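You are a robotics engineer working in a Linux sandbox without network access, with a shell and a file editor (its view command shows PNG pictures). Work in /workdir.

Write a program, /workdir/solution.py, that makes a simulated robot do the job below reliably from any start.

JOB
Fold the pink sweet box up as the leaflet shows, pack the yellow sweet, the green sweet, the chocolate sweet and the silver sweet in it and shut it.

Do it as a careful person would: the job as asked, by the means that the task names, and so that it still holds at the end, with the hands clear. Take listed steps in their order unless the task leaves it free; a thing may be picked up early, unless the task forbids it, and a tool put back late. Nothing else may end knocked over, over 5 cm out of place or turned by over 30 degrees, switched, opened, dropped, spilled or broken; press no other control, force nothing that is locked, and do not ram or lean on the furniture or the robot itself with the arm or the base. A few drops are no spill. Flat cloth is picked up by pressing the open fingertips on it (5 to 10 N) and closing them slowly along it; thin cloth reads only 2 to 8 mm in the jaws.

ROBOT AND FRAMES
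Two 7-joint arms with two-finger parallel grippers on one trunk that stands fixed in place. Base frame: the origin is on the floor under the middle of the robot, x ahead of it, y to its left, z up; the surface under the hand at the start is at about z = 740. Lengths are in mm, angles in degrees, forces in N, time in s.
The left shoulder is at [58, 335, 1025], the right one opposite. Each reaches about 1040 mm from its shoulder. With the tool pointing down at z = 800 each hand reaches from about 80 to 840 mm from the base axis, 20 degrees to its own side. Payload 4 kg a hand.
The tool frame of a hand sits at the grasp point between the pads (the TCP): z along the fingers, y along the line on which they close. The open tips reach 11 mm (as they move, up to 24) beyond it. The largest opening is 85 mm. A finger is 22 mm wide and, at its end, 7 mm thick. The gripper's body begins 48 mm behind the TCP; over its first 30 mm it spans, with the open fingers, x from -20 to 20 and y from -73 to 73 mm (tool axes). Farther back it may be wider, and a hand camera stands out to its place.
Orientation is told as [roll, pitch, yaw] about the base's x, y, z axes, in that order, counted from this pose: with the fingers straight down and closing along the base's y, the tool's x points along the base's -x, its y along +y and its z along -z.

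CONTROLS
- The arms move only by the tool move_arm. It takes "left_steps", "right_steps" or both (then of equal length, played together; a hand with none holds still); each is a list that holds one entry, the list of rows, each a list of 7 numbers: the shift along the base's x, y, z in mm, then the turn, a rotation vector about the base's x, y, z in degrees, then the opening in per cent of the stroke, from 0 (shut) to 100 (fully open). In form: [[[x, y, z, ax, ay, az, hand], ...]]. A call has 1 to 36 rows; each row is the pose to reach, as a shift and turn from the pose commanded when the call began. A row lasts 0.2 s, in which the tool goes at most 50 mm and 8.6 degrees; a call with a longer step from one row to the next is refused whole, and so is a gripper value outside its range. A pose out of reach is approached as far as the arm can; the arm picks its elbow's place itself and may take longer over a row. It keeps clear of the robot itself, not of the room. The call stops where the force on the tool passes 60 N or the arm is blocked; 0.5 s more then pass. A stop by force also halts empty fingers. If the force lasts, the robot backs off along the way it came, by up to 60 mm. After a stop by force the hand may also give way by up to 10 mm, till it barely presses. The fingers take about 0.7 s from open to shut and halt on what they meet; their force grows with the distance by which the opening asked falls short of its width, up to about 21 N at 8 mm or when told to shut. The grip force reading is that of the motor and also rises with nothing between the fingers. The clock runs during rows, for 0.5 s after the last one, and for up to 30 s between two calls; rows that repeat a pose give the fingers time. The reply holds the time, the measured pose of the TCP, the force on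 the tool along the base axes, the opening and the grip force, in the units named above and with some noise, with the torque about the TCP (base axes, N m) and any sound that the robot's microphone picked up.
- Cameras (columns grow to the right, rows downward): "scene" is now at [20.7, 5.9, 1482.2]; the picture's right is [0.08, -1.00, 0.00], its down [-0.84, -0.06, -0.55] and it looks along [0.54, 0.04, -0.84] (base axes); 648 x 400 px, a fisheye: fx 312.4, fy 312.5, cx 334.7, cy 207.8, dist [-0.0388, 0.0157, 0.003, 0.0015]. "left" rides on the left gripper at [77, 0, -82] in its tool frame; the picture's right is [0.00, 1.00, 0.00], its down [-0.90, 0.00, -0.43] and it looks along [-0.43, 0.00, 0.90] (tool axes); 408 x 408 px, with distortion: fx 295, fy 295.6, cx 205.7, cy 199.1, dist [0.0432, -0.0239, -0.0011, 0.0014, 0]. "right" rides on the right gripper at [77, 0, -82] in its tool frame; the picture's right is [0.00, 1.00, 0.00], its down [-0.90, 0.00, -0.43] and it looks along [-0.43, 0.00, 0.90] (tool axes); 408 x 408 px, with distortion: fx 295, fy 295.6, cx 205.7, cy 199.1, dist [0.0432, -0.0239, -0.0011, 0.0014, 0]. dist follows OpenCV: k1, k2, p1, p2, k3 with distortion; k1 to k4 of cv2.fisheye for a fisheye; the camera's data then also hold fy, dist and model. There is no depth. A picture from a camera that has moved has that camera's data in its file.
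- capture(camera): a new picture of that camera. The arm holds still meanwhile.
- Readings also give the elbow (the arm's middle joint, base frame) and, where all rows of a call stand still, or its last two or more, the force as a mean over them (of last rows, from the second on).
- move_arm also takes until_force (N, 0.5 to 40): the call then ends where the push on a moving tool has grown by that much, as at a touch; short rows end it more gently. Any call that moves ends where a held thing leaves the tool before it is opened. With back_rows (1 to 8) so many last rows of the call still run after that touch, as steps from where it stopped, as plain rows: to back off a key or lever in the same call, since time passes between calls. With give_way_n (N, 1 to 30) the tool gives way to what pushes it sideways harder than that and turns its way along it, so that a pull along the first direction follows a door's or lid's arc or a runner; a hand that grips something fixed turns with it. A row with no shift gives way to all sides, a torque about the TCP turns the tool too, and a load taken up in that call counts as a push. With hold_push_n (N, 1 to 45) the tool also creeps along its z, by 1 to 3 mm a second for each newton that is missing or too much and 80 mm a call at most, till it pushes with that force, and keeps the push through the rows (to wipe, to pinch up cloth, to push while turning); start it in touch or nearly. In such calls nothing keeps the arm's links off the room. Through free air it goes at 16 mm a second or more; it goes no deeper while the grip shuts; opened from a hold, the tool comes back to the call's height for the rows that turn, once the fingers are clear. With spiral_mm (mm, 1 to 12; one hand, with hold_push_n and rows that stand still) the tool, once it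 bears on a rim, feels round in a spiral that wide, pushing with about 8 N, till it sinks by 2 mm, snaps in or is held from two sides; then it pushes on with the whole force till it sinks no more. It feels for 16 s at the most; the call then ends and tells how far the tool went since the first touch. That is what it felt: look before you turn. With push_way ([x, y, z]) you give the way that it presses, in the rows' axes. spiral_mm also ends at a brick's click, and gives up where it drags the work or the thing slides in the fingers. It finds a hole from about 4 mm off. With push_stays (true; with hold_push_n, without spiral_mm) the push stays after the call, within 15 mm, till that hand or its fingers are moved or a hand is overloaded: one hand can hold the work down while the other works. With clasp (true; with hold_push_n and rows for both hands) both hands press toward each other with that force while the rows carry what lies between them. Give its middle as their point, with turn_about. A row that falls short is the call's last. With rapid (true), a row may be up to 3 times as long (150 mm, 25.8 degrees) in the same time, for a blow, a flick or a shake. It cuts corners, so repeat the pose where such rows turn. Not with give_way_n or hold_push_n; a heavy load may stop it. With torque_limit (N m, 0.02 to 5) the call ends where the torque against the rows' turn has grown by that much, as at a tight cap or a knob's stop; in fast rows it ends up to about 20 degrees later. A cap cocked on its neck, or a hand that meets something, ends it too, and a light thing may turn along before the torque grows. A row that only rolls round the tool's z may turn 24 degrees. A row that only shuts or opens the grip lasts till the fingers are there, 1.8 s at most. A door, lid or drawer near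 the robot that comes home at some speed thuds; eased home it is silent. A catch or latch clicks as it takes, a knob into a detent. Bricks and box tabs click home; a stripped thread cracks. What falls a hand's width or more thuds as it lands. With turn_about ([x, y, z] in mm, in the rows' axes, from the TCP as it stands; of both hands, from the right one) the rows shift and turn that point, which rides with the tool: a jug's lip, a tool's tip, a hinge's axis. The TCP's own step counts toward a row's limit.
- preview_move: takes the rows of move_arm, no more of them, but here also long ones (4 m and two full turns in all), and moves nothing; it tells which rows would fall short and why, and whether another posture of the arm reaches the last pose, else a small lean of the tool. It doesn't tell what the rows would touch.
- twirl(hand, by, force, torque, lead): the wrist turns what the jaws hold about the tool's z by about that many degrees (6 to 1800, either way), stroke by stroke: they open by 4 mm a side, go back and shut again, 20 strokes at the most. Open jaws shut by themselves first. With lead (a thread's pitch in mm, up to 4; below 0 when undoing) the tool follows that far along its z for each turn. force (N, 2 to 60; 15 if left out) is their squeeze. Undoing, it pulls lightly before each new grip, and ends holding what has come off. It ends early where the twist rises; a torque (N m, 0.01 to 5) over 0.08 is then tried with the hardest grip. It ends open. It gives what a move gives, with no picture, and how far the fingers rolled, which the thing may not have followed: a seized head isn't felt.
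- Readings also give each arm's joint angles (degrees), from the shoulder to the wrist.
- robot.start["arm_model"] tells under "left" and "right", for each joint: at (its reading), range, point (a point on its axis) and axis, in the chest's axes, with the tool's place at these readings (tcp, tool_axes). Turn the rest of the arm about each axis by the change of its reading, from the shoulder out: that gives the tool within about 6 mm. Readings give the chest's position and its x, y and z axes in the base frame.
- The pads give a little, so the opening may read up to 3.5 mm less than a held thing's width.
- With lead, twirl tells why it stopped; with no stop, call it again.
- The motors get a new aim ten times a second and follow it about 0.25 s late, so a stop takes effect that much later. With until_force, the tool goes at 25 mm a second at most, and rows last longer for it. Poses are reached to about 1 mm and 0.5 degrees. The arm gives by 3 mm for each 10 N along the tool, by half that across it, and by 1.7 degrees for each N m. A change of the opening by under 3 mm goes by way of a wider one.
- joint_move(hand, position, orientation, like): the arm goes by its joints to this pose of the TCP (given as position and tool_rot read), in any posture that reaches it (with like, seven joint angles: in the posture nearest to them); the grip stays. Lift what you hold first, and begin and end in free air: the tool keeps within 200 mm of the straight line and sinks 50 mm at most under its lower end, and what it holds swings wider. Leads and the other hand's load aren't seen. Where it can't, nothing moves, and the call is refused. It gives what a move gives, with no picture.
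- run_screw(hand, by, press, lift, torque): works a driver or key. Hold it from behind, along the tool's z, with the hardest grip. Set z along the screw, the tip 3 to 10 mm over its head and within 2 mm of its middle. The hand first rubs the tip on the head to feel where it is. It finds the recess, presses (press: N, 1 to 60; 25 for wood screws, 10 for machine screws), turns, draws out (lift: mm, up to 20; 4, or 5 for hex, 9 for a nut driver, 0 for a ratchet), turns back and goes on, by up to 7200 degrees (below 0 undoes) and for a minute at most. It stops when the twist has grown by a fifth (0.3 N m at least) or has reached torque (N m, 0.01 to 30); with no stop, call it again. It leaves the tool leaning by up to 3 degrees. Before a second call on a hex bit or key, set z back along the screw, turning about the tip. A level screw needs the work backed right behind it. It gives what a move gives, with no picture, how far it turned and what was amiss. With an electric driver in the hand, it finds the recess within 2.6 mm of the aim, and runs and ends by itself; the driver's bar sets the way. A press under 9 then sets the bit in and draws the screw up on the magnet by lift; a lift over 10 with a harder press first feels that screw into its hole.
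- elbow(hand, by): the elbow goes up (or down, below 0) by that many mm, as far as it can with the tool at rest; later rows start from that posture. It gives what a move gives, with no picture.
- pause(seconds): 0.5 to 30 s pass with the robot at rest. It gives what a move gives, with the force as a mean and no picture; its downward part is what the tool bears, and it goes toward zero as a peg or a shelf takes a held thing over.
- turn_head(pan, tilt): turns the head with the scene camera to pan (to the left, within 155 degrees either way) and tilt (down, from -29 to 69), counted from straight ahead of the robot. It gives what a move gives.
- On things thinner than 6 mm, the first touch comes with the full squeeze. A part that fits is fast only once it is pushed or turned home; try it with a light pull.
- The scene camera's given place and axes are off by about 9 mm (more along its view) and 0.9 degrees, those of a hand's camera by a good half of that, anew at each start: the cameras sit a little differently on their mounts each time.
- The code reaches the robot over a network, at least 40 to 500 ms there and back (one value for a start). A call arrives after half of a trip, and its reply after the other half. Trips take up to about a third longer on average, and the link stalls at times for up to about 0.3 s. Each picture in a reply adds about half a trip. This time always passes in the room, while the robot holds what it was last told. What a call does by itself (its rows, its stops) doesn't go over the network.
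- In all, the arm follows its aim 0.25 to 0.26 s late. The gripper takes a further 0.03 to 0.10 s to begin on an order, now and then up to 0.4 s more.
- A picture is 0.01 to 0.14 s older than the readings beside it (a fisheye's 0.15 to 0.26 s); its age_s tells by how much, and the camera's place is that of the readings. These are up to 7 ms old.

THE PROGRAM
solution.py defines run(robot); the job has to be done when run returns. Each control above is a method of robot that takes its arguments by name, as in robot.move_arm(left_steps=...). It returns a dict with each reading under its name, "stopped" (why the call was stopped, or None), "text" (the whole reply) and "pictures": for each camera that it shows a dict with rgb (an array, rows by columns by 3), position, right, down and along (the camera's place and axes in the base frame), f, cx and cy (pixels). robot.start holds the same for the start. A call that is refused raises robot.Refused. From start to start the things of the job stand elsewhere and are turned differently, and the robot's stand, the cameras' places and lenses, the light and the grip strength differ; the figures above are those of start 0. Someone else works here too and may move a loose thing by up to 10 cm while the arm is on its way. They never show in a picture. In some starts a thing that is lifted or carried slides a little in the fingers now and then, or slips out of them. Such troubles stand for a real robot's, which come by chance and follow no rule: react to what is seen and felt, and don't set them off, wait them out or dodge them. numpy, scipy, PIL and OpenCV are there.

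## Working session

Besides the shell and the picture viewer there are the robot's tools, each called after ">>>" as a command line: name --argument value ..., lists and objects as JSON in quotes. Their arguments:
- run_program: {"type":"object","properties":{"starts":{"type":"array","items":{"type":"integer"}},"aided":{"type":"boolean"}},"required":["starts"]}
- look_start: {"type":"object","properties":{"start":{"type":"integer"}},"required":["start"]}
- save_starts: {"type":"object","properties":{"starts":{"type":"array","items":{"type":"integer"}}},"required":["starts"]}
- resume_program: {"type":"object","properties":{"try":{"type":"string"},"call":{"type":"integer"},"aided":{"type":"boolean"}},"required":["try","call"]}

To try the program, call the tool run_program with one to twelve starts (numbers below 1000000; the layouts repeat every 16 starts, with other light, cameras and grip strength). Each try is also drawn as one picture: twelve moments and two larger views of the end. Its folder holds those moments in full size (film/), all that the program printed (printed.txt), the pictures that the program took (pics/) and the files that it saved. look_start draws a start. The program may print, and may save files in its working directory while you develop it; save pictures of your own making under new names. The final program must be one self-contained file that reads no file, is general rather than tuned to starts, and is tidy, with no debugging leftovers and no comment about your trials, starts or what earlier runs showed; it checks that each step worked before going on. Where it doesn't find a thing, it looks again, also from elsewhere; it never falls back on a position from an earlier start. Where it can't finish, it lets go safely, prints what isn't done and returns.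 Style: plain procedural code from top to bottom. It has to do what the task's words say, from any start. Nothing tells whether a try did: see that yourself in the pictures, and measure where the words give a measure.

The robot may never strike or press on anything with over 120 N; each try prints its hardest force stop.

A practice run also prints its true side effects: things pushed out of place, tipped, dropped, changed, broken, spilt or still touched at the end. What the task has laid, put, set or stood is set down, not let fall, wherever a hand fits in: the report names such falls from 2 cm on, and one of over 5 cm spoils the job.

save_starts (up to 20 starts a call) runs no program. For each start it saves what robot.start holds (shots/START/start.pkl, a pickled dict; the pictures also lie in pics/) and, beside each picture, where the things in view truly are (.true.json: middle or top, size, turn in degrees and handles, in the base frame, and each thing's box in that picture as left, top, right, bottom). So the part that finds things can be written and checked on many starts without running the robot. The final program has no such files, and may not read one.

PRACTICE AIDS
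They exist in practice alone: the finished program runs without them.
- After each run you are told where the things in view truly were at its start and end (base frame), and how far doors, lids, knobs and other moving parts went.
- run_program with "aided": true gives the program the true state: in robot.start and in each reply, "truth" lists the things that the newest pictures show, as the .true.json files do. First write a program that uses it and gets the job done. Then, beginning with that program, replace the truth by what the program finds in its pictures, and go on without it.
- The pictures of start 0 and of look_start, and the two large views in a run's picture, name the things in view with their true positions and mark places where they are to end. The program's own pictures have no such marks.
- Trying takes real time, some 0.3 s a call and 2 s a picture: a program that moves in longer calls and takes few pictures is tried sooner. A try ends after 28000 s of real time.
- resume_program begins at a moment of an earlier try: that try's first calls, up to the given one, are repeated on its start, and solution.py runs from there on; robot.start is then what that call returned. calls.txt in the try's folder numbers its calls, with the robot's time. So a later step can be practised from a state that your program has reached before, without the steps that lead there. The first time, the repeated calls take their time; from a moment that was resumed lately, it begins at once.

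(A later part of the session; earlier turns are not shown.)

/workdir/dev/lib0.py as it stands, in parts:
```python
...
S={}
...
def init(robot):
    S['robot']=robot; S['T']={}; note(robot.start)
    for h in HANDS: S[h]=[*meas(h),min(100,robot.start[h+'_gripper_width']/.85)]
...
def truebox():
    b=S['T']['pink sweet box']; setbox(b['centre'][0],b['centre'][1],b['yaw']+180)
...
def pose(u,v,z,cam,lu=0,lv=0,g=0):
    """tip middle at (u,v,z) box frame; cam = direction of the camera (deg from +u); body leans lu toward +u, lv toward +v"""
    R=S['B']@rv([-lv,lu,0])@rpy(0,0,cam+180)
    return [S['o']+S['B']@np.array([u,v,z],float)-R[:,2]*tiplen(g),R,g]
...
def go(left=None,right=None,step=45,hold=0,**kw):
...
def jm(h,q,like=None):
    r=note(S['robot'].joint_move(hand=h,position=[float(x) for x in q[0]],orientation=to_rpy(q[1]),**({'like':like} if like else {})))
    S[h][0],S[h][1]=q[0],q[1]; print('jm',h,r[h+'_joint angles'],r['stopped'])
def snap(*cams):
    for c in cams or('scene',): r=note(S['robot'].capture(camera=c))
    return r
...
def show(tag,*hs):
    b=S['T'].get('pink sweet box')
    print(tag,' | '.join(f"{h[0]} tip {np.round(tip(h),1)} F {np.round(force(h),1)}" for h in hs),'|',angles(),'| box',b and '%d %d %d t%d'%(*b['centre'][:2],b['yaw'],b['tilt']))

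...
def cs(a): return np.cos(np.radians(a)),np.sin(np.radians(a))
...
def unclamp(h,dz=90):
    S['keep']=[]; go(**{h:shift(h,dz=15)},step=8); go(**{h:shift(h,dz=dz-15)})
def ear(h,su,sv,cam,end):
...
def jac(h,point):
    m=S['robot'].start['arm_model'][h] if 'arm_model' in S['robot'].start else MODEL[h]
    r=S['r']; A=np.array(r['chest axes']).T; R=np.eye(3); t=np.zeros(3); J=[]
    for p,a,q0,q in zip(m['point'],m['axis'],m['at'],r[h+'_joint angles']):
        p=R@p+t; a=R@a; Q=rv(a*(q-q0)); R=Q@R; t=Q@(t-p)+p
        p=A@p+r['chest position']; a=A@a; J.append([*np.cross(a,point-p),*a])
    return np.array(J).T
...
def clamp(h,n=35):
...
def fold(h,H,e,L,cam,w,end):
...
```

```bash
cd /workdir; echo ------; cat dev/lib0.py; echo ------; cat dev/seq1.py; echo -----; cat dev/e1.py; ls runs | tail -5
```

```text
------
import numpy as np, cv2
np.set_printoptions(suppress=True)
from scipy.spatial.transform import Rotation as Rot
R0=np.diag([-1.,1,-1]); HANDS=('left','right'); TABLE=740.
S={}
def rpy(r,p,y): return Rot.from_euler('xyz',[r,p,y],degrees=True).as_matrix()@R0
def to_rpy(R): return [float(a) for a in Rot.from_matrix(R@R0).as_euler('xyz',degrees=True)]
def rv(v): return Rot.from_rotvec(np.array(v,float),degrees=True).as_matrix()
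def note(r):
    S['r']=r
    if 'truth' in r:
        t=r['truth']; t=t['things'] if isinstance(t,dict) else t
        S['seen']=[x['name'] for x in t]
        for x in t: S['T'][x['name']]=x
    return r
def meas(h): r=S['r']; return np.array(r[h+'_position'],float),rpy(*r[h+'_tool_rot'])
def sync(h): S[h][0],S[h][1]=meas(h)
def init(robot):
    S['robot']=robot; S['T']={}; note(robot.start)
    for h in HANDS: S[h]=[*meas(h),min(100,robot.start[h+'_gripper_width']/.85)]
def setbox(x,y,yaw): S['o']=np.array([x,y,TABLE]); S['B']=rv([0,0,yaw])
def truebox():
    b=S['T']['pink sweet box']; setbox(b['centre'][0],b['centre'][1],b['yaw']+180)
def tiplen(g): return 24.-13*(g/100.)**2
def pose(u,v,z,cam,lu=0,lv=0,g=0):
    """tip middle at (u,v,z) box frame; cam = direction of the camera (deg from +u); body leans lu toward +u, lv toward +v"""
    R=S['B']@rv([-lv,lu,0])@rpy(0,0,cam+180)
    return [S['o']+S['B']@np.array([u,v,z],float)-R[:,2]*tiplen(g),R,g]
def tip(h):
    p,R=meas(h); return S['B'].T@(p+R[:,2]*tiplen(S[h][2])-S['o'])
def force(h): return S['B'].T@np.array(S['r'][h+'_wrist_force'])
def go(left=None,right=None,step=45,hold=0,**kw):
    W={h:w for h,w in(('left',left),('right',right)) if w is not None}
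    for h in S.get('keep',()): W.setdefault(h,list(S[h]))
    W={h:([w] if isinstance(w[0],np.ndarray) else w) for h,w in W.items()}
    n=max(len(w) for w in W.values()); seq={h:[] for h in W}; prev={h:list(S[h]) for h in W}
    for i in range(n):
        nx={h:W[h][min(i,len(W[h])-1)] for h in W}
        d={h:Rot.from_matrix(nx[h][1]@prev[h][1].T).as_rotvec(degrees=True) for h in W}
        k=int(max(max(1,np.ceil(np.linalg.norm(nx[h][0]-prev[h][0])/step),np.ceil(np.linalg.norm(d[h])/8)) for h in W))
        for h in W:
            for j in range(1,k+1): seq[h].append([prev[h][0]+(nx[h][0]-prev[h][0])*j/k,rv(d[h]*j/k)@prev[h][1],nx[h][2]])
        prev=nx
    for h in W: seq[h]+=[seq[h][-1]]*hold
    N=len(seq[h]); i=0
    while i<N:
        m=min(20,N-i) if any(Rot.from_matrix(q[1]@S[h][1].T).magnitude()>2.9 for h in W for q in seq[h][i:i+36]) else min(36,N-i)
        a={h+'_steps':[[[float(x) for x in(*(q[0]-S[h][0]),*Rot.from_matrix(q[1]@S[h][1].T).as_rotvec(degrees=True),q[2])] for q in seq[h][i:i+m]]] for h in W}
        r=note(S['robot'].move_arm(**a,**kw)); i+=m
        for h in W: S[h]=list(seq[h][i-1])
        extra=[l for l in r['text'].split('\n') if not l.startswith(('time_s','left_','right_','chest','head','left joints','right joints'))]
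        extra=[l for l in extra if 'as much as was asked' not in l and 'stops so far' not in l]
        if extra: print('   !',extra)
        if r['stopped']:
            for h in W: sync(h)
            break
    return r
def jm(h,q,like=None):
    r=note(S['robot'].joint_move(hand=h,position=[float(x) for x in q[0]],orientation=to_rpy(q[1]),**({'like':like} if like else {})))
    S[h][0],S[h][1]=q[0],q[1]; print('jm',h,r[h+'_joint angles'],r['stopped'])
def snap(*cams):
    for c in cams or('scene',): r=note(S['robot'].capture(camera=c))
    return r
def angles():
    return ' '.join(f"{''.join(w[0] for w in n[15:].split())}={t['now']:.0f}" for n,t in S['T'].items() if 'now' in t and n in S['seen'] and abs(t['now'])>1.5)
def show(tag,*hs):
    b=S['T'].get('pink sweet box')
    print(tag,' | '.join(f"{h[0]} tip {np.round(tip(h),1)} F {np.round(force(h),1)}" for h in hs),'|',angles(),'| box',b and '%d %d %d t%d'%(*b['centre'][:2],b['yaw'],b['tilt']))

def shift(h,du=0,dv=0,dz=0,g=None): return [S[h][0]+S['B']@np.array([du,dv,dz],float),S[h][1],S[h][2] if g is None else g]
def press(h,depth=5,reach=25):
    go(**{h:shift(h,dz=-reach)},until_force=4,step=4)
    if depth is not None: go(**{h:shift(h,dz=-depth)},hold=2)
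def cs(a): return np.cos(np.radians(a)),np.sin(np.radians(a))
def ang(n): return S['T']['pink sweet box '+n]['now']
def unclamp(h,dz=90):
    S['keep']=[]; go(**{h:shift(h,dz=15)},step=8); go(**{h:shift(h,dz=dz-15)})
def ear(h,su,sv,cam,end):
    def Q(a):
        c,s=cs(a); r=40
        n=np.array([su*c,sv*s]); t=np.array([-su*s,sv*c]); p=np.array([su*95,sv*73.2])+r*t+n*(abs(n[0])*10+abs(n[1])*11)
        return p
    p=Q(0)+[su*22,0]
    go(**{h:[pose(*p,80,cam),pose(*p,22,cam)]},step=30)
    go(**{h:[pose(*Q(a),22,cam) for a in list(np.arange(0,end,10))+[end]]},hold=2); show('  ear',h)
    go(**{h:[pose(*Q(a),22,cam) for a in np.arange(end,60,-15)]+[pose(*Q(55),22,cam),pose(*Q(55),85,cam)]}); show('  free',h)
def jac(h,point):
    m=S['robot'].start['arm_model'][h] if 'arm_model' in S['robot'].start else MODEL[h]
    r=S['r']; A=np.array(r['chest axes']).T; R=np.eye(3); t=np.zeros(3); J=[]
    for p,a,q0,q in zip(m['point'],m['axis'],m['at'],r[h+'_joint angles']):
        p=R@p+t; a=R@a; Q=rv(a*(q-q0)); R=Q@R; t=Q@(t-p)+p
        p=A@p+r['chest position']; a=A@a; J.append([*np.cross(a,point-p),*a])
    return np.array(J).T
MODEL={'left': {'point': [[60.0, 330.0, -128.4], [61.9, 335.0, 0.0], [143.6, 310.7, 192.4], [224.6, 274.4, 383.3], [412.8, 334.5, 316.7], [507.7, 367.9, 283.6], [507.8, 367.7, 116.2]], 'axis': [[0.0, 0.0, -1.0], [0.3568, 0.9342, 0.0], [0.3774, -0.1441, 0.9148], [-0.245, 0.9371, 0.2487], [0.8956, 0.317, -0.312], [-0.3336, 0.9427, 0.0001], [0.0002, 0.0002, -1.0]], 'at': [20.9, 23.83, 38.0, 89.6, -15.17, 71.81, -160.51]}, 'right': {'point': [[60.0, -330.0, -128.4], [60.6, -335.3, 0.0], [177.4, -328.4, 174.9], [290.1, -310.2, 351.8], [448.6, -179.8, 314.7], [530.7, -115.9, 294.9], [530.8, -115.8, 127.4]], 'axis': [[0.0, 0.0, 1.0], [-0.1132, 0.9936, 0.0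], [-0.5519, -0.0629, -0.8315], [-0.5386, 0.7881, 0.2979], [-0.7767, -0.6015, 0.187], [-0.6123, 0.7906, -0.0004], [-0.0008, -0.0002, 1.0]], 'at': [6.5, 33.75, -32.43, 71.88, 17.68, 79.18, 142.21]}}

def comp(h):
    p,R=meas(h); J=jac(h,p)[:3]; z=R[:,2]
    return J@np.diag([1.1e-6]*4+[1.8e-6]*3)@J.T+.18*np.outer(z,z)+.12*np.eye(3)
def pushing(h,q,P): return [q[0]+comp(h)@S['B']@np.array(P,float),q[1],q[2]]
def clamp(h,n=35):
    S['keep']=[]
    go(**{h:shift(h,dz=-25)},until_force=4,step=4)
    go(**{h:pushing(h,S[h],[0,0,-n])},hold=2,step=6)
    for i in range(3):
        e=force(h)-[0,0,n]
        if np.abs(e).max()<3.5: break
        go(**{h:pushing(h,S[h],e)},hold=3,step=6)
    S['keep']=[h]
def lift(h,H,e,L,cam,w,top=45,N=10,T=4):
    H=np.array(H,float); e=np.array(e,float); e3=np.r_[e,0]; up=np.array([0,0,1.])
    P=lambda d,z:pose(*(H+e*(d+w)),z,cam)
    go(**{h:P(L+8,10)},step=25)
    d=L; load=np.array([N,0.])
    go(**{h:[pushing(h,P(L+8,0),-5*up),pushing(h,P(L+1,0),-5*up-3*e3),pushing(h,P(L,0),-N*e3-5*up),pushing(h,P(L,0),-N*e3-2*up)]},step=3,hold=3)
    for i in range(4):
        f=force(h); t=tip(h); d=(t[:2]-H)@e-w
        print('  edge at %.1f of %.1f z %.1f N %.1f Fz %.1f'%(d,L,t[2],f@e3,f[2]))
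        if f@e3>N-2 and f[2]<3.5: break
        go(**{h:pushing(h,S[h],-(N-f@e3)*e3+(f[2]-1.5)*up)},hold=3)
    base=S[h][0]-pushing(h,P(d,0),-N*e3)[0]; base[2]=0
    def A(a):
        c,s=cs(a); q=pushing(h,P(d-L+L*c,L*s),-N*(c*e3+s*up)+T*min(1,a/15)*(c*up-s*e3)); q[0]=q[0]+base; return q
    zs=np.r_[1.5,3,5,7.5,np.arange(10,np.radians(top)*L,3.5)]
    go(**{h:[A(np.degrees(z/L)) for z in zs]},hold=2)
    show('  lifted',h)
    return lambda x,z:P(x+d-L,z)
def fold(h,H,e,L,cam,w,end):
    P=lift(h,H,e,L,cam,w); e3=np.r_[e,0]
    go(**{h:[P(L+8,L*.6),P(L+8,5)]},step=20)
    def Q(a,load=3.5):
        c,s=cs(a)
        if a<=90: return pushing(h,P(L*c,max(5,L*s-8)),-load*(e3+[0,0,-.8*c]))
        return pushing(h,P((L-11)*c,(L-11)*s+1),load*(c*np.array([0,0,1])-s*e3))
    go(**{h:[Q(a) for a in np.arange(18,end,6)]+[Q(end)]},hold=3); show('  folded',h)
    go(**{h:[Q(a,0) for a in np.arange(end,70,-12)]+[P(30,L+25)]}); show('  free',h)
------
def run(robot):
    init(robot); truebox()
    robot.turn_head(pan=-12,tilt=52)
    jm('left',pose(0,200,250,90),like=[-30,30,-20,90,10,70,-90])
    jm('right',pose(0,-150,250,-90),like=[30,30,-20,90,10,70,-130])
    snap('scene')
    go(right=pose(-160,-20,80,-90),left=pose(0,20,80,90,0,30))
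    go(left=pose(0,20,18,90,0,30))
    clamp("left"); show('hold','left'); truebox()
    fold('right',(-91.5,-20),(-1,0),51,-90,7,140)
    go(right=[pose(-100,-60,90,-90),pose(160,-60,90,-90)]); truebox()
    fold('right',(91.5,-20),(1,0),51,-90,7,140)
    unclamp('left')
    go(left=pose(0,150,100,90),right=pose(0,-20,90,-90,0,-30)); go(right=pose(0,-20,18,-90,0,-30)); snap('scene','left')
    clamp("right"); truebox()
    ear('left',-1,1,90,135); ear('left',1,1,90,135)
    go(left=pose(0,190,120,90,g=100)); snap('scene','left')
-----
def run(robot):
    init(robot); snap('scene'); truebox(); S['keep']=['right']; h='left'
    go(left=pose(0,200,60,90))
    P=lift(h,(0,76.5),(0,1),106,90,11,top=60,N=8,T=3)
    go(left=[P(80,95),P(114,60),P(114,12)],step=20); show('rel',h)
    Q=lambda a:pushing(h,P(106*cs(a)[0],max(5,106*cs(a)[1]-10)),[0,-3,2*cs(a)[0]])
    for top in (40,60,75,90):
        go(left=[Q(a) for a in np.arange(top-24 if top==40 else top-12,top+1,4)],hold=1); show('up%d'%top,h)
    for a in range(105,240,15):
        c,s=cs(a); go(left=P(44*c-(a-90)/90*3,53+44*s+(a-90)/90*3),step=5,hold=1); show('over%d'%a,h)
        if a in(135,180,225): snap('left','scene')
    go(left=[P(-40,60),P(0,120)],step=15); show('rel',h); snap('left','scene')
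014_start13
015_start13
016_start13
017_start13
018_start13
```

View /workdir/start0/pics/000_scene.png

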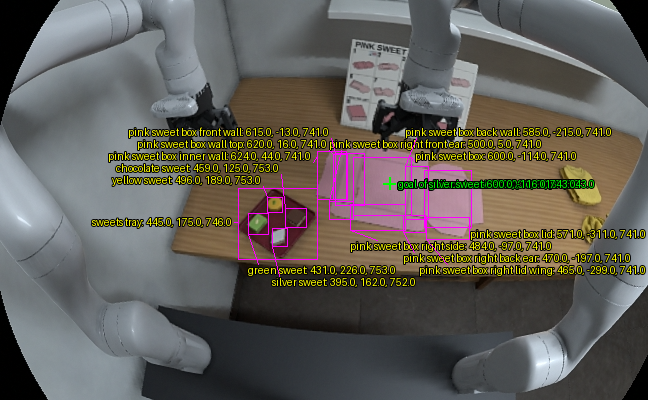

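```bash
cd /workdir
cat > dev/e1.py <<'E'
def run(robot):
    init(robot); truebox()
    robot.turn_head(pan=-12,tilt=52)
    jm('left',pose(0,200,250,90),like=[-30,30,-20,90,10,70,-90])
    jm('right',pose(0,-150,250,-90),like=[30,30,-20,90,10,70,-130])
    snap('scene')
    go(right=pose(-160,-20,80,-90),left=pose(0,20,80,90,0,30))
    go(left=pose(0,20,18,90,0,30))
    clamp("left"); show('hold','left'); truebox()
    fold('right',(-91.5,-20),(-1,0),51,-90,7,158); snap('right')
    go(right=[pose(-100,-60,90,-90),pose(160,-60,90,-90)]); truebox()
    fold('right',(91.5,-20),(1,0),51,-90,7,166); snap('right','scene')
E
cat dev/lib0.py dev/e1.py > solution.py
```

```text
(no output)
```

>>> run_program --starts '[13]' --aided true

```text
start 13: the program ran to its end; ended at 70 s after 25 calls; force stops 0; side effects: sweet box is still touched; picture: runs/019_start13/film.png
truly, at the start (base frame, mm): pink sweet box middle [472.0, -126.0, 741.0], turned -178.0 degrees; yellow sweet middle [540.0, 282.0, 753.0], turned -133.0 degrees; pink sweet box inside top [472.0, -127.0, 743.0], turned -178.0 degrees; green sweet middle [490.0, 228.0, 753.0], turned -133.0 degrees; chocolate sweet middle [594.0, 232.0, 753.0], turned -133.0 degrees; silver sweet middle [544.0, 178.0, 752.0], turned -133.0 degrees; pink sweet box left side middle [589.0, -121.0, 741.0], turned to 0.0 degrees (shut 90.0, open 0.0); pink sweet box left front ear middle [585.0, -19.0, 741.0], turned to -0.0 degrees (shut 90.0, open 0.0); pink sweet box front wall middle [468.0, -24.0, 741.0], turned to -0.0 degrees (shut 90.0, open 0.0); sweets tray middle [542.0, 230.0, 746.0], turned -133.0 degrees; pink sweet box left back ear middle [593.0, -223.0, 741.0], turned to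 0.0 degrees (shut 90.0, open 0.0); pink sweet box back wall middle [476.0, -228.0, 741.0], turned to -0.0 degrees (shut 90.0, open 0.0); pink sweet box wall top middle [467.0, 5.0, 741.0], turned to -0.0 degrees (shut 90.0, open 0.0); pink sweet box inner wall middle [466.0, 34.0, 741.0], turned to -0.0 degrees (shut 90.0, open 0.0); sweet box leaflet middle [797.0, -125.0, 873.0], turned -102.0 degrees; pink sweet box right side middle [355.0, -130.0, 741.0], turned to 0.0 degrees (shut 90.0, open 0.0)
truly, at the end (base frame, mm): pink sweet box middle [474.0, -126.0, 741.0], turned -177.0 degrees; yellow sweet middle [540.0, 282.0, 753.0], turned -133.0 degrees; pink sweet box inside top [474.0, -128.0, 743.0], turned -177.0 degrees; green sweet middle [490.0, 228.0, 753.0], turned -133.0 degrees; chocolate sweet middle [594.0, 232.0, 753.0], turned -133.0 degrees; silver sweet middle [544.0, 178.0, 752.0], turned -133.0 degrees; pink sweet box front wall middle [469.0, -24.0, 741.0], turned to 0.0 degrees (shut 90.0, open 0.0); pink sweet box left side middle [590.0, -121.0, 749.0], turned to 16.3 degrees (shut 90.0, open 0.0); pink sweet box right side middle [378.0, -131.0, 767.0], turned to 80.0 degrees (shut 90.0, open 0.0); pink sweet box wall top middle [468.0, 5.0, 742.0], turned to -0.0 degrees (shut 90.0, open 0.0); pink sweet box left back ear middle [594.0, -222.0, 749.0], turned to 0.1 degrees (shut 90.0, open 0.0); pink sweet box right front ear middle [362.0, -31.0, 765.0], turned to -23.2 degrees (shut 90.0, open 0.0); pink sweet box inner wall middle [466.0, 33.0, 742.0], turned to -0.0 degrees (shut 90.0, open 0.0); pink sweet box back wall middle [479.0, -228.0, 741.0], turned to 0.1 degrees (shut 90.0, open 0.0); pink sweet box left front ear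 middle [585.0, -18.0, 749.0], turned to 0.0 degrees (shut 90.0, open 0.0); pink sweet box right back ear middle [372.0, -230.0, 765.0], turned to -23.2 degrees (shut 90.0, open 0.0)
truly, parts that move: pink sweet box left side turns from 90 (shut) to 0 (open) degrees: 0 at the start, 0 to 41.2 on the way, 16.3 at the end; pink sweet box left front ear turns from 90 (shut) to 0 (open) degrees: -0 at the start, -0 to -0 on the way, 0 at the end; pink sweet box front wall turns from 90 (shut) to 0 (open) degrees: -0 at the start, -0 to -0 on the way, 0 at the end; pink sweet box left back ear turns from 90 (shut) to 0 (open) degrees: 0 at the start, 0 to 0.1 on the way, 0.1 at the end; pink sweet box back wall turns from 90 (shut) to 0 (open) degrees: -0 at the start, -0 to 0.1 on the way, 0.1 at the end; pink sweet box wall top turns from 90 (shut) to 0 (open) degrees: -0 at the start, -0 to -0 on the way, -0 at the end; pink sweet box inner wall turns from 90 (shut) to 0 (open) degrees: -0 at the start, -0 to -0 on the way, -0 at the end; pink sweet box right side turns from 90 (shut) to 0 (open) degrees: 0 at the start, 0 to 151.6 on the way, 80 at the end
jm left [14.8, 27.5, -27.9, 79.8, 12.9, 75.9, -135.3] None
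jm right [-0.1, 17.8, -9.9, 91.5, 3.3, 71.2, -98.3] None
hold l tip [-0.1 19.8  7.8] F [-0.2  0.1 33.1] |  | box 472 -126 -178 t0
  edge at 48.4 of 51.0 z -0.1 N 8.8 Fz 3.3
  lifted r tip [-133.8  -18.5   33.7] F [-7.7 -0.4  2.3] | rs=40 | box 473 -126 -178 t0
  folded r tip [-58.4 -17.8  20.7] F [-7.4  1.4 13.8] | rs=151 rfe=-42 rbe=-42 | box 474 -126 -177 t0
  free r tip [-122.8  -16.9   75. ] F [ 0.6  0.8 -0.8] | rs=80 rfe=-23 rbe=-23 | box 474 -126 -177 t0
  edge at 49.8 of 51.0 z -0.1 N 4.8 Fz 5.4
  edge at 49.3 of 51.0 z 0.0 N 8.2 Fz 1.1
  lifted r tip [134.6 -19.2  33. ] F [ 9.  -0.6  2.6] | ls=41 rs=80 rfe=-23 rbe=-23 | box 474 -126 -177 t0
  folded r tip [ 58.7 -19.6   8.1] F [-0.5 -0.3 -0.2] | ls=16 rs=80 rfe=-23 rbe=-23 | box 474 -126 -177 t0
  free r tip [131.7 -20.8  77.7] F [-0.1  0.8 -0.8] | ls=16 rs=80 rfe=-23 rbe=-23 | box 474 -126 -177 t0
```

```bash
cd /workdir; python3 - <<'E'
s=open('dev/lib0.py').read()
s=s.replace("""    go(**{h:[P(L+8,L*.6),P(L+8,5)]},step=20)
    def Q""","""    go(**{h:[P(L+8,L*.6),P(L+8,4),P(L+8,4),P(L-2,4),P(L-3,5)]},step=20)
    def Q""")
s=s.replace("""P(30,L+25)]}); show('  free',h)""","""P(30,L+25)]}); show('  free',h)
    return P,Q""")
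open('dev/lib0.py','w').write(s)
E
cat > dev/e1.py <<'E'
def run(robot):
    init(robot); truebox()
    robot.turn_head(pan=-12,tilt=52)
    jm('left',pose(0,200,250,90),like=[-30,30,-20,90,10,70,-90])
    jm('right',pose(0,-150,250,-90),like=[30,30,-20,90,10,70,-130])
    snap('scene')
    go(right=pose(160,-20,80,-90),left=pose(0,20,80,90,0,30))
    go(left=pose(0,20,18,90,0,30))
    clamp("left"); show('hold','left'); truebox(); h='right'
    P,Q=fold('right',(91.5,-20),(1,0),51,-90,7,140)
    for end,load in ((150,10),(158,18),(164,25),(170,30),(176,35)):
        go(right=[P(30,75),P(25,40)]+[Q(a) for a in range(80,140,12)]+[Q(a,load*(a-130)/(end-130)) for a in np.linspace(140,end,5)],hold=3); show('end%d'%end,h)
        if end==170: snap('right')
        go(right=[Q(a,0) for a in np.arange(end,70,-12)]+[P(30,76)]); show('  free',h)
    snap('right')
E
cat dev/lib0.py dev/e1.py > solution.py
```

```text
(no output)
```

>>> run_program --starts '[13]' --aided true

```text
start 13: the program crashed; ended at 73 s after 24 calls; force stops 0; side effects: sweet box is still touched; sweet box left side is still touched; picture: runs/020_start13/film.png
truly, at the start (base frame, mm): pink sweet box middle [472.0, -126.0, 741.0], turned -178.0 degrees; yellow sweet middle [540.0, 282.0, 753.0], turned -133.0 degrees; pink sweet box inside top [472.0, -127.0, 743.0], turned -178.0 degrees; green sweet middle [490.0, 228.0, 753.0], turned -133.0 degrees; chocolate sweet middle [594.0, 232.0, 753.0], turned -133.0 degrees; silver sweet middle [544.0, 178.0, 752.0], turned -133.0 degrees; pink sweet box left side middle [589.0, -121.0, 741.0], turned to 0.0 degrees (shut 90.0, open 0.0); pink sweet box left front ear middle [585.0, -19.0, 741.0], turned to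 -0.0 degrees (shut 90.0, open 0.0); pink sweet box front wall middle [468.0, -24.0, 741.0], turned to -0.0 degrees (shut 90.0, open 0.0); sweets tray middle [542.0, 230.0, 746.0], turned -133.0 degrees; pink sweet box left back ear middle [593.0, -223.0, 741.0], turned to 0.0 degrees (shut 90.0, open 0.0); pink sweet box back wall middle [476.0, -228.0, 741.0], turned to -0.0 degrees (shut 90.0, open 0.0); pink sweet box wall top middle [467.0, 5.0, 741.0], turned to -0.0 degrees (shut 90.0, open 0.0); pink sweet box inner wall middle [466.0, 34.0, 741.0], turned to -0.0 degrees (shut 90.0, open 0.0); sweet box leaflet middle [797.0, -125.0, 873.0], turned -102.0 degrees; pink sweet box right side middle [355.0, -130.0, 741.0], turned to 0.0 degrees (shut 90.0, open 0.0)
truly, at the end (base frame, mm): pink sweet box middle [472.0, -126.0, 741.0], turned -178.0 degrees; yellow sweet middle [540.0, 282.0, 753.0], turned -133.0 degrees; pink sweet box inside top [472.0, -128.0, 743.0], turned -178.0 degrees; green sweet middle [490.0, 228.0, 753.0], turned -133.0 degrees; chocolate sweet middle [594.0, 232.0, 753.0], turned -133.0 degrees; silver sweet middle [544.0, 178.0, 752.0], turned -133.0 degrees; pink sweet box left side middle [539.0, -124.0, 749.0], turned to 162.1 degrees (shut 90.0, open 0.0); pink sweet box left back ear middle [551.0, -202.0, 776.0], turned to -78.9 degrees (shut 90.0, open 0.0); pink sweet box front wall middle [468.0, -24.0, 742.0], turned to 0.0 degrees (shut 90.0, open 0.0); pink sweet box left front ear middle [545.0, -45.0, 777.0], turned to -78.8 degrees (shut 90.0, open 0.0); pink sweet box wall top middle [467.0, 5.0, 742.0], turned to -0.0 degrees (shut 90.0, open 0.0); pink sweet box back wall middle [476.0, -228.0, 741.0], turned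 to 0.2 degrees (shut 90.0, open 0.0); pink sweet box right side middle [355.0, -131.0, 741.0], turned to 0.1 degrees (shut 90.0, open 0.0); pink sweet box inner wall middle [466.0, 33.0, 742.0], turned to -0.0 degrees (shut 90.0, open 0.0); pink sweet box right front ear middle [351.0, -28.0, 742.0], turned to 0.0 degrees (shut 90.0, open 0.0); pink sweet box right back ear middle [359.0, -232.0, 741.0], turned to 0.1 degrees (shut 90.0, open 0.0)
truly, parts that move: pink sweet box left side turns from 90 (shut) to 0 (open) degrees: 0 at the start, 0 to 162.1 on the way, 162.1 at the end; pink sweet box left front ear turns from 90 (shut) to 0 (open) degrees: -0 at the start, -78.9 to -0 on the way, -78.8 at the end; pink sweet box front wall turns from 90 (shut) to 0 (open) degrees: -0 at the start, -0 to -0 on the way, 0 at the end; pink sweet box left back ear turns from 90 (shut) to 0 (open) degrees: 0 at the start, -78.9 to 0 on the way, -78.9 at the end; pink sweet box back wall turns from 90 (shut) to 0 (open) degrees: -0 at the start, -0 to 0.2 on the way, 0.2 at the end; pink sweet box wall top turns from 90 (shut) to 0 (open) degrees: -0 at the start, -0 to -0 on the way, -0 at the end; pink sweet box inner wall turns from 90 (shut) to 0 (open) degrees: -0 at the start, -0 to -0 on the way, -0 at the end; pink sweet box right side turns from 90 (shut) to 0 (open) degrees: 0 at the start, 0 to 0.1 on the way, 0.1 at the end
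jm left [15.0, 27.6, -27.8, 79.9, 12.9, 75.8, -135.2] None
jm right [-0.6, 17.7, -10.3, 91.7, 3.0, 71.0, -98.1] None
hold l tip [ 0.2 20.3  7.8] F [-0.1  1.1 34.7] |  | box 472 -126 -178 t0
  edge at 50.3 of 51.0 z -0.2 N 3.0 Fz 6.0
  edge at 49.9 of 51.0 z -0.1 N 6.7 Fz 3.1
  edge at 49.4 of 51.0 z 0.1 N 10.4 Fz 0.5
  lifted r tip [133.8 -18.9  34.1] F [10.2 -1.7  2.8] | ls=43 | box 472 -126 -178 t0
  folded r tip [ 69.9 -18.5  26.4] F [4.6 1.8 5.1] | ls=138 lfe=-7 lbe=-7 | box 472 -126 -178 t0
  free r tip [129.3 -20.2  77.1] F [ 0.1  0.7 -0.1] | ls=73 | box 472 -126 -178 t0
end150 r tip [ 64.6 -18.5  22.4] F [ 5.2  0.4 12. ] | ls=146 lfe=-26 lbe=-26 | box 472 -126 -178 t0
  free r tip [130.9 -20.7  76.2] F [ 0.1 -0.1 -0.7] | ls=81 lfe=-10 lbe=-10 | box 472 -126 -178 t0
end158 r tip [ 62.3 -18.5  14. ] F [ 5.1  0.3 17.5] | ls=160 lfe=-71 lbe=-71 | box 472 -126 -178 t0
  free r tip [131.3 -17.5  76.4] F [ 0.   0.7 -0.2] | ls=87 lfe=-35 lbe=-35 | box 472 -126 -178 t0
end164 r tip [ 63.1 -20.   12.4] F [ 6.6 -2.1 30.7] | ls=162 lfe=-79 lbe=-79 | box 472 -126 -178 t0
  free r tip [131.7 -20.5  76.4] F [-0.4  0.1 -0.9] | ls=92 lfe=-40 lbe=-40 | box 472 -126 -178 t0
end170 r tip [ 62.3 -18.9  12.1] F [ 2.  -3.4 46.4] | ls=162 lfe=-79 lbe=-79 | box 472 -126 -178 t0
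Traceback (most recent call last):
  File "solution.py", line 150, in run
    go(right=[Q(a,0) for a in np.arange(end,70,-12)]+[P(30,76)]); show('  free',h)
              ~^^^^^
  File "solution.py", line 133, in Q
    return pushing(h,P((L-11)*c,(L-11)*s+1),load*(c*np.array([0,0,1])-s*e3))
  File "solution.py", line 99, in pushing
    def pushing(h,q,P): return [q[0]+comp(h)@S['B']@np.array(P,float),q[1],q[2]]
                                     ~~~~^^^
  File "solution.py", line 97, in comp
    p,R=meas(h); J=jac(h,p)[:3]; z=R[:,2]
        ~~~~^^^
  File "solution.py", line 16, in meas
    def meas(h): r=S['r']; return np.array(r[h+'_position'],float),rpy(*r[h+'_tool_rot'])
                                           ~^^^^^^^^^^^^^^^
KeyError: 'right_position'
```

```bash
cd /workdir
python3 - <<'E'
s=open('dev/lib0.py').read()
s=s.replace("    S['r']=r\n","    S['r']={**S.get('r',{}),**r}\n")
s=s.replace("def fold(h,H,e,L,cam,w,end):","def fold(h,H,e,L,cam,w,end,last=3.5):")
s=s.replace("[Q(a) for a in np.arange(18,end,6)]+[Q(end)]}","[Q(a,3.5+(last-3.5)*max(0,a-135)/(end-135)) for a in list(np.arange(18,end,6))+[end]]}")
a=s.index('def ear('); b=s.index('def jac(')
s=s[:a]+'''def ear(h,su,sv,cam,end,z=15):
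    def Q(a):
        c,s=cs(a); r=40
        n=np.array([su*c,sv*s]); t=np.array([-su*s,sv*c]); p=np.array([su*92,sv*73.2])+r*t+n*(abs(n[0])*10+abs(n[1])*11)
        return p
    p=Q(-60)+[su*5,-sv*8]
    go(**{h:[pose(*p,80,cam),pose(*p,z,cam)]},step=30)
    go(**{h:[pose(*Q(a),z,cam) for a in list(np.arange(-50,end,12))+[end]]},hold=2); show('  ear',h)
    go(**{h:[pose(*Q(a),z,cam) for a in np.arange(end,60,-15)]+[pose(*Q(55),z,cam),pose(*Q(55),85,cam)]}); show('  free',h)
'''+s[b:]
open('dev/lib0.py','w').write(s)
E
cat > dev/e1.py <<'E'
def run(robot):
    init(robot); truebox()
    robot.turn_head(pan=-12,tilt=52)
    jm('left',pose(0,200,250,90),like=[-30,30,-20,90,10,70,-90])
    jm('right',pose(0,-150,250,-90),like=[30,30,-20,90,10,70,-130])
    snap('scene')
    go(right=pose(-160,-20,80,-90),left=pose(0,20,80,90,0,30))
    go(left=pose(0,20,18,90,0,30))
    clamp("left"); show('hold','left'); truebox()
    fold('right',(-91.5,-20),(-1,0),51,-90,7,162,24)
    go(right=[pose(-100,-60,90,-90),pose(160,-60,90,-90)]); truebox()
    fold('right',(91.5,-20),(1,0),51,-90,7,162,24)
    unclamp('left')
    go(left=pose(0,150,100,90),right=pose(0,-20,90,-90,0,-30)); go(right=pose(0,-20,18,-90,0,-30)); snap('scene','left')
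    clamp("right"); truebox()
    ear('left',-1,1,90,150); ear('left',1,1,90,150)
    go(left=pose(0,190,120,90,g=100)); snap('scene','left'); show('end','left')
E
cp dev/e1.py dev/seq1.py; cat dev/lib0.py dev/e1.py > solution.py
```

```text
(no output)
```

>>> run_program --starts '[13]' --aided true

```text
start 13: the program ran to its end; ended at 109 s after 41 calls; force stops 0; side effects: sweet box is still touched; picture: runs/021_start13/film.png
truly, at the start (base frame, mm): pink sweet box middle [472.0, -126.0, 741.0], turned -178.0 degrees; yellow sweet middle [540.0, 282.0, 753.0], turned -133.0 degrees; pink sweet box inside top [472.0, -127.0, 743.0], turned -178.0 degrees; green sweet middle [490.0, 228.0, 753.0], turned -133.0 degrees; chocolate sweet middle [594.0, 232.0, 753.0], turned -133.0 degrees; silver sweet middle [544.0, 178.0, 752.0], turned -133.0 degrees; pink sweet box left side middle [589.0, -121.0, 741.0], turned to 0.0 degrees (shut 90.0, open 0.0); pink sweet box left front ear middle [585.0, -19.0, 741.0], turned to -0.0 degrees (shut 90.0, open 0.0); pink sweet box front wall middle [468.0, -24.0, 741.0], turned to -0.0 degrees (shut 90.0, open 0.0); sweets tray middle [542.0, 230.0, 746.0], turned -133.0 degrees; pink sweet box left back ear middle [593.0, -223.0, 741.0], turned to 0.0 degrees (shut 90.0, open 0.0); pink sweet box back wall middle [476.0, -228.0, 741.0], turned to -0.0 degrees (shut 90.0, open 0.0); pink sweet box wall top middle [467.0, 5.0, 741.0], turned to -0.0 degrees (shut 90.0, open 0.0); pink sweet box inner wall middle [466.0, 34.0, 741.0], turned to -0.0 degrees (shut 90.0, open 0.0); sweet box leaflet middle [797.0, -125.0, 873.0], turned -102.0 degrees; pink sweet box right side middle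 [355.0, -130.0, 741.0], turned to 0.0 degrees (shut 90.0, open 0.0)
truly, at the end (base frame, mm): pink sweet box middle [471.0, -123.0, 741.0], turned -177.0 degrees; yellow sweet middle [540.0, 282.0, 753.0], turned -133.0 degrees; pink sweet box inside top [471.0, -125.0, 743.0], turned -177.0 degrees; green sweet middle [490.0, 228.0, 753.0], turned -133.0 degrees; chocolate sweet middle [594.0, 232.0, 753.0], turned -133.0 degrees; silver sweet middle [544.0, 178.0, 752.0], turned -133.0 degrees; pink sweet box back wall middle [476.0, -226.0, 741.0], turned to 0.2 degrees (shut 90.0, open 0.0); pink sweet box left side middle [566.0, -118.0, 767.0], turned to 82.5 degrees (shut 90.0, open 0.0); pink sweet box right side middle [376.0, -128.0, 767.0], turned to 82.5 degrees (shut 90.0, open 0.0); pink sweet box left front ear middle [533.0, -41.0, 771.0], turned to 79.3 degrees (shut 90.0, open 0.0); pink sweet box right back ear middle [364.0, -225.0, 764.0], turned to -38.4 degrees (shut 90.0, open 0.0); pink sweet box inner wall middle [463.0, 36.0, 742.0], turned to -0.0 degrees (shut 90.0, open 0.0); pink sweet box right front ear middle [400.0, -47.0, 771.0], turned to 77.0 degrees (shut 90.0, open 0.0); pink sweet box front wall middle [466.0, -21.0, 742.0], turned to 0.0 degrees (shut 90.0, open 0.0); pink sweet box wall top middle [464.0, 8.0, 742.0], turned to -0.0 degrees (shut 90.0, open 0.0); pink sweet box lid middle [482.0, -322.0, 742.0], turned to -0.1 degrees (shut 90.0, open 0.0)
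truly, parts that move: pink sweet box left side turns from 90 (shut) to 0 (open) degrees: 0 at the start, 0 to 161.5 on the way, 82.5 at the end; pink sweet box left front ear turns from 90 (shut) to 0 (open) degrees: -0 at the start, -78.8 to 150.4 on the way, 79.3 at the end; pink sweet box front wall turns from 90 (shut) to 0 (open) degrees: -0 at the start, -0 to -0 on the way, 0 at the end; pink sweet box left back ear turns from 90 (shut) to 0 (open) degrees: 0 at the start, -78.8 to 0.1 on the way, -37.9 at the end; pink sweet box back wall turns from 90 (shut) to 0 (open) degrees: -0 at the start, -0 to 0.2 on the way, 0.2 at the end; pink sweet box wall top turns from 90 (shut) to 0 (open) degrees: -0 at the start, -0 to -0 on the way, -0 at the end; pink sweet box inner wall turns from 90 (shut) to 0 (open) degrees: -0 at the start, -0 to -0 on the way, -0 at the end; pink sweet box right side turns from 90 (shut) to 0 (open) degrees: 0 at the start, 0 to 161.5 on the way, 82.5 at the end
jm left [14.8, 27.6, -27.6, 79.8, 12.6, 75.8, -134.9] None
jm right [0.1, 17.6, -9.3, 91.8, 2.7, 70.9, -97.7] None
hold l tip [ 0.2 20.3  7.8] F [-0.4  1.  35. ] |  | box 473 -126 -178 t0
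  edge at 49.1 of 51.0 z -0.1 N 10.2 Fz 3.9
  edge at 49.0 of 51.0 z 0.0 N 11.0 Fz 2.1
  lifted r tip [-133.7  -18.6   33.9] F [-9.7 -0.1  4.2] | rs=42 | box 473 -126 -178 t0
  folded r tip [-55.9 -18.8  13.9] F [-9.4 -0.9 25.2] | rs=162 rfe=-79 rbe=-79 | box 475 -126 -177 t0
  free r tip [-120.5  -20.8   75.8] F [-0.6  0.  -0.5] | rs=85 rfe=-38 rbe=-38 | box 475 -126 -177 t0
  edge at 49.8 of 51.0 z -0.1 N 4.9 Fz 6.0
  edge at 49.5 of 51.0 z -0.1 N 6.0 Fz 3.8
  edge at 48.9 of 51.0 z -0.2 N 9.1 Fz 2.3
  lifted r tip [134.  -19.6  33.2] F [ 9.4 -2.7  3.5] | ls=42 rs=85 rfe=-38 rbe=-38 | box 475 -126 -177 t0
  folded r tip [ 59.8 -18.4  13.3] F [ 3.  -3.  30.9] | ls=162 lfe=-79 lbe=-79 rs=85 rfe=-38 rbe=-38 | box 475 -126 -177 t0
  free r tip [129.9 -17.9  74.9] F [-1.8 -0.4  0.2] | ls=84 lfe=-38 lbe=-38 rs=85 rfe=-38 rbe=-38 | box 475 -126 -177 t0
  ear l tip [-57.2  46.7  15.7] F [ 0.5 -0.2  0.8] | ls=84 lbe=-38 rs=82 rfe=146 rbe=-38 | box 471 -124 -177 t0
  free l tip [-65.5 110.8  89.7] F [ 0.2 -0.7 -0.9] | ls=84 lbe=-38 rs=82 rfe=77 rbe=-38 | box 471 -124 -177 t0
  ear l tip [61.1 46.4 17.2] F [-0.1  0.9 -0.2] | ls=82 lfe=150 lbe=-38 rs=82 rfe=77 rbe=-38 | box 471 -123 -177 t0
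  free l tip [ 69.  109.6  85.7] F [ 0.5 -0.9  0. ] | ls=82 lfe=79 lbe=-38 rs=82 rfe=77 rbe=-38 | box 471 -123 -177 t0
end l tip [  3.  188.9 121.9] F [-0.2 -0.2  0. ] | ls=82 lfe=79 lbe=-38 rs=82 rfe=77 rbe=-38 | box 471 -123 -177 t0
```

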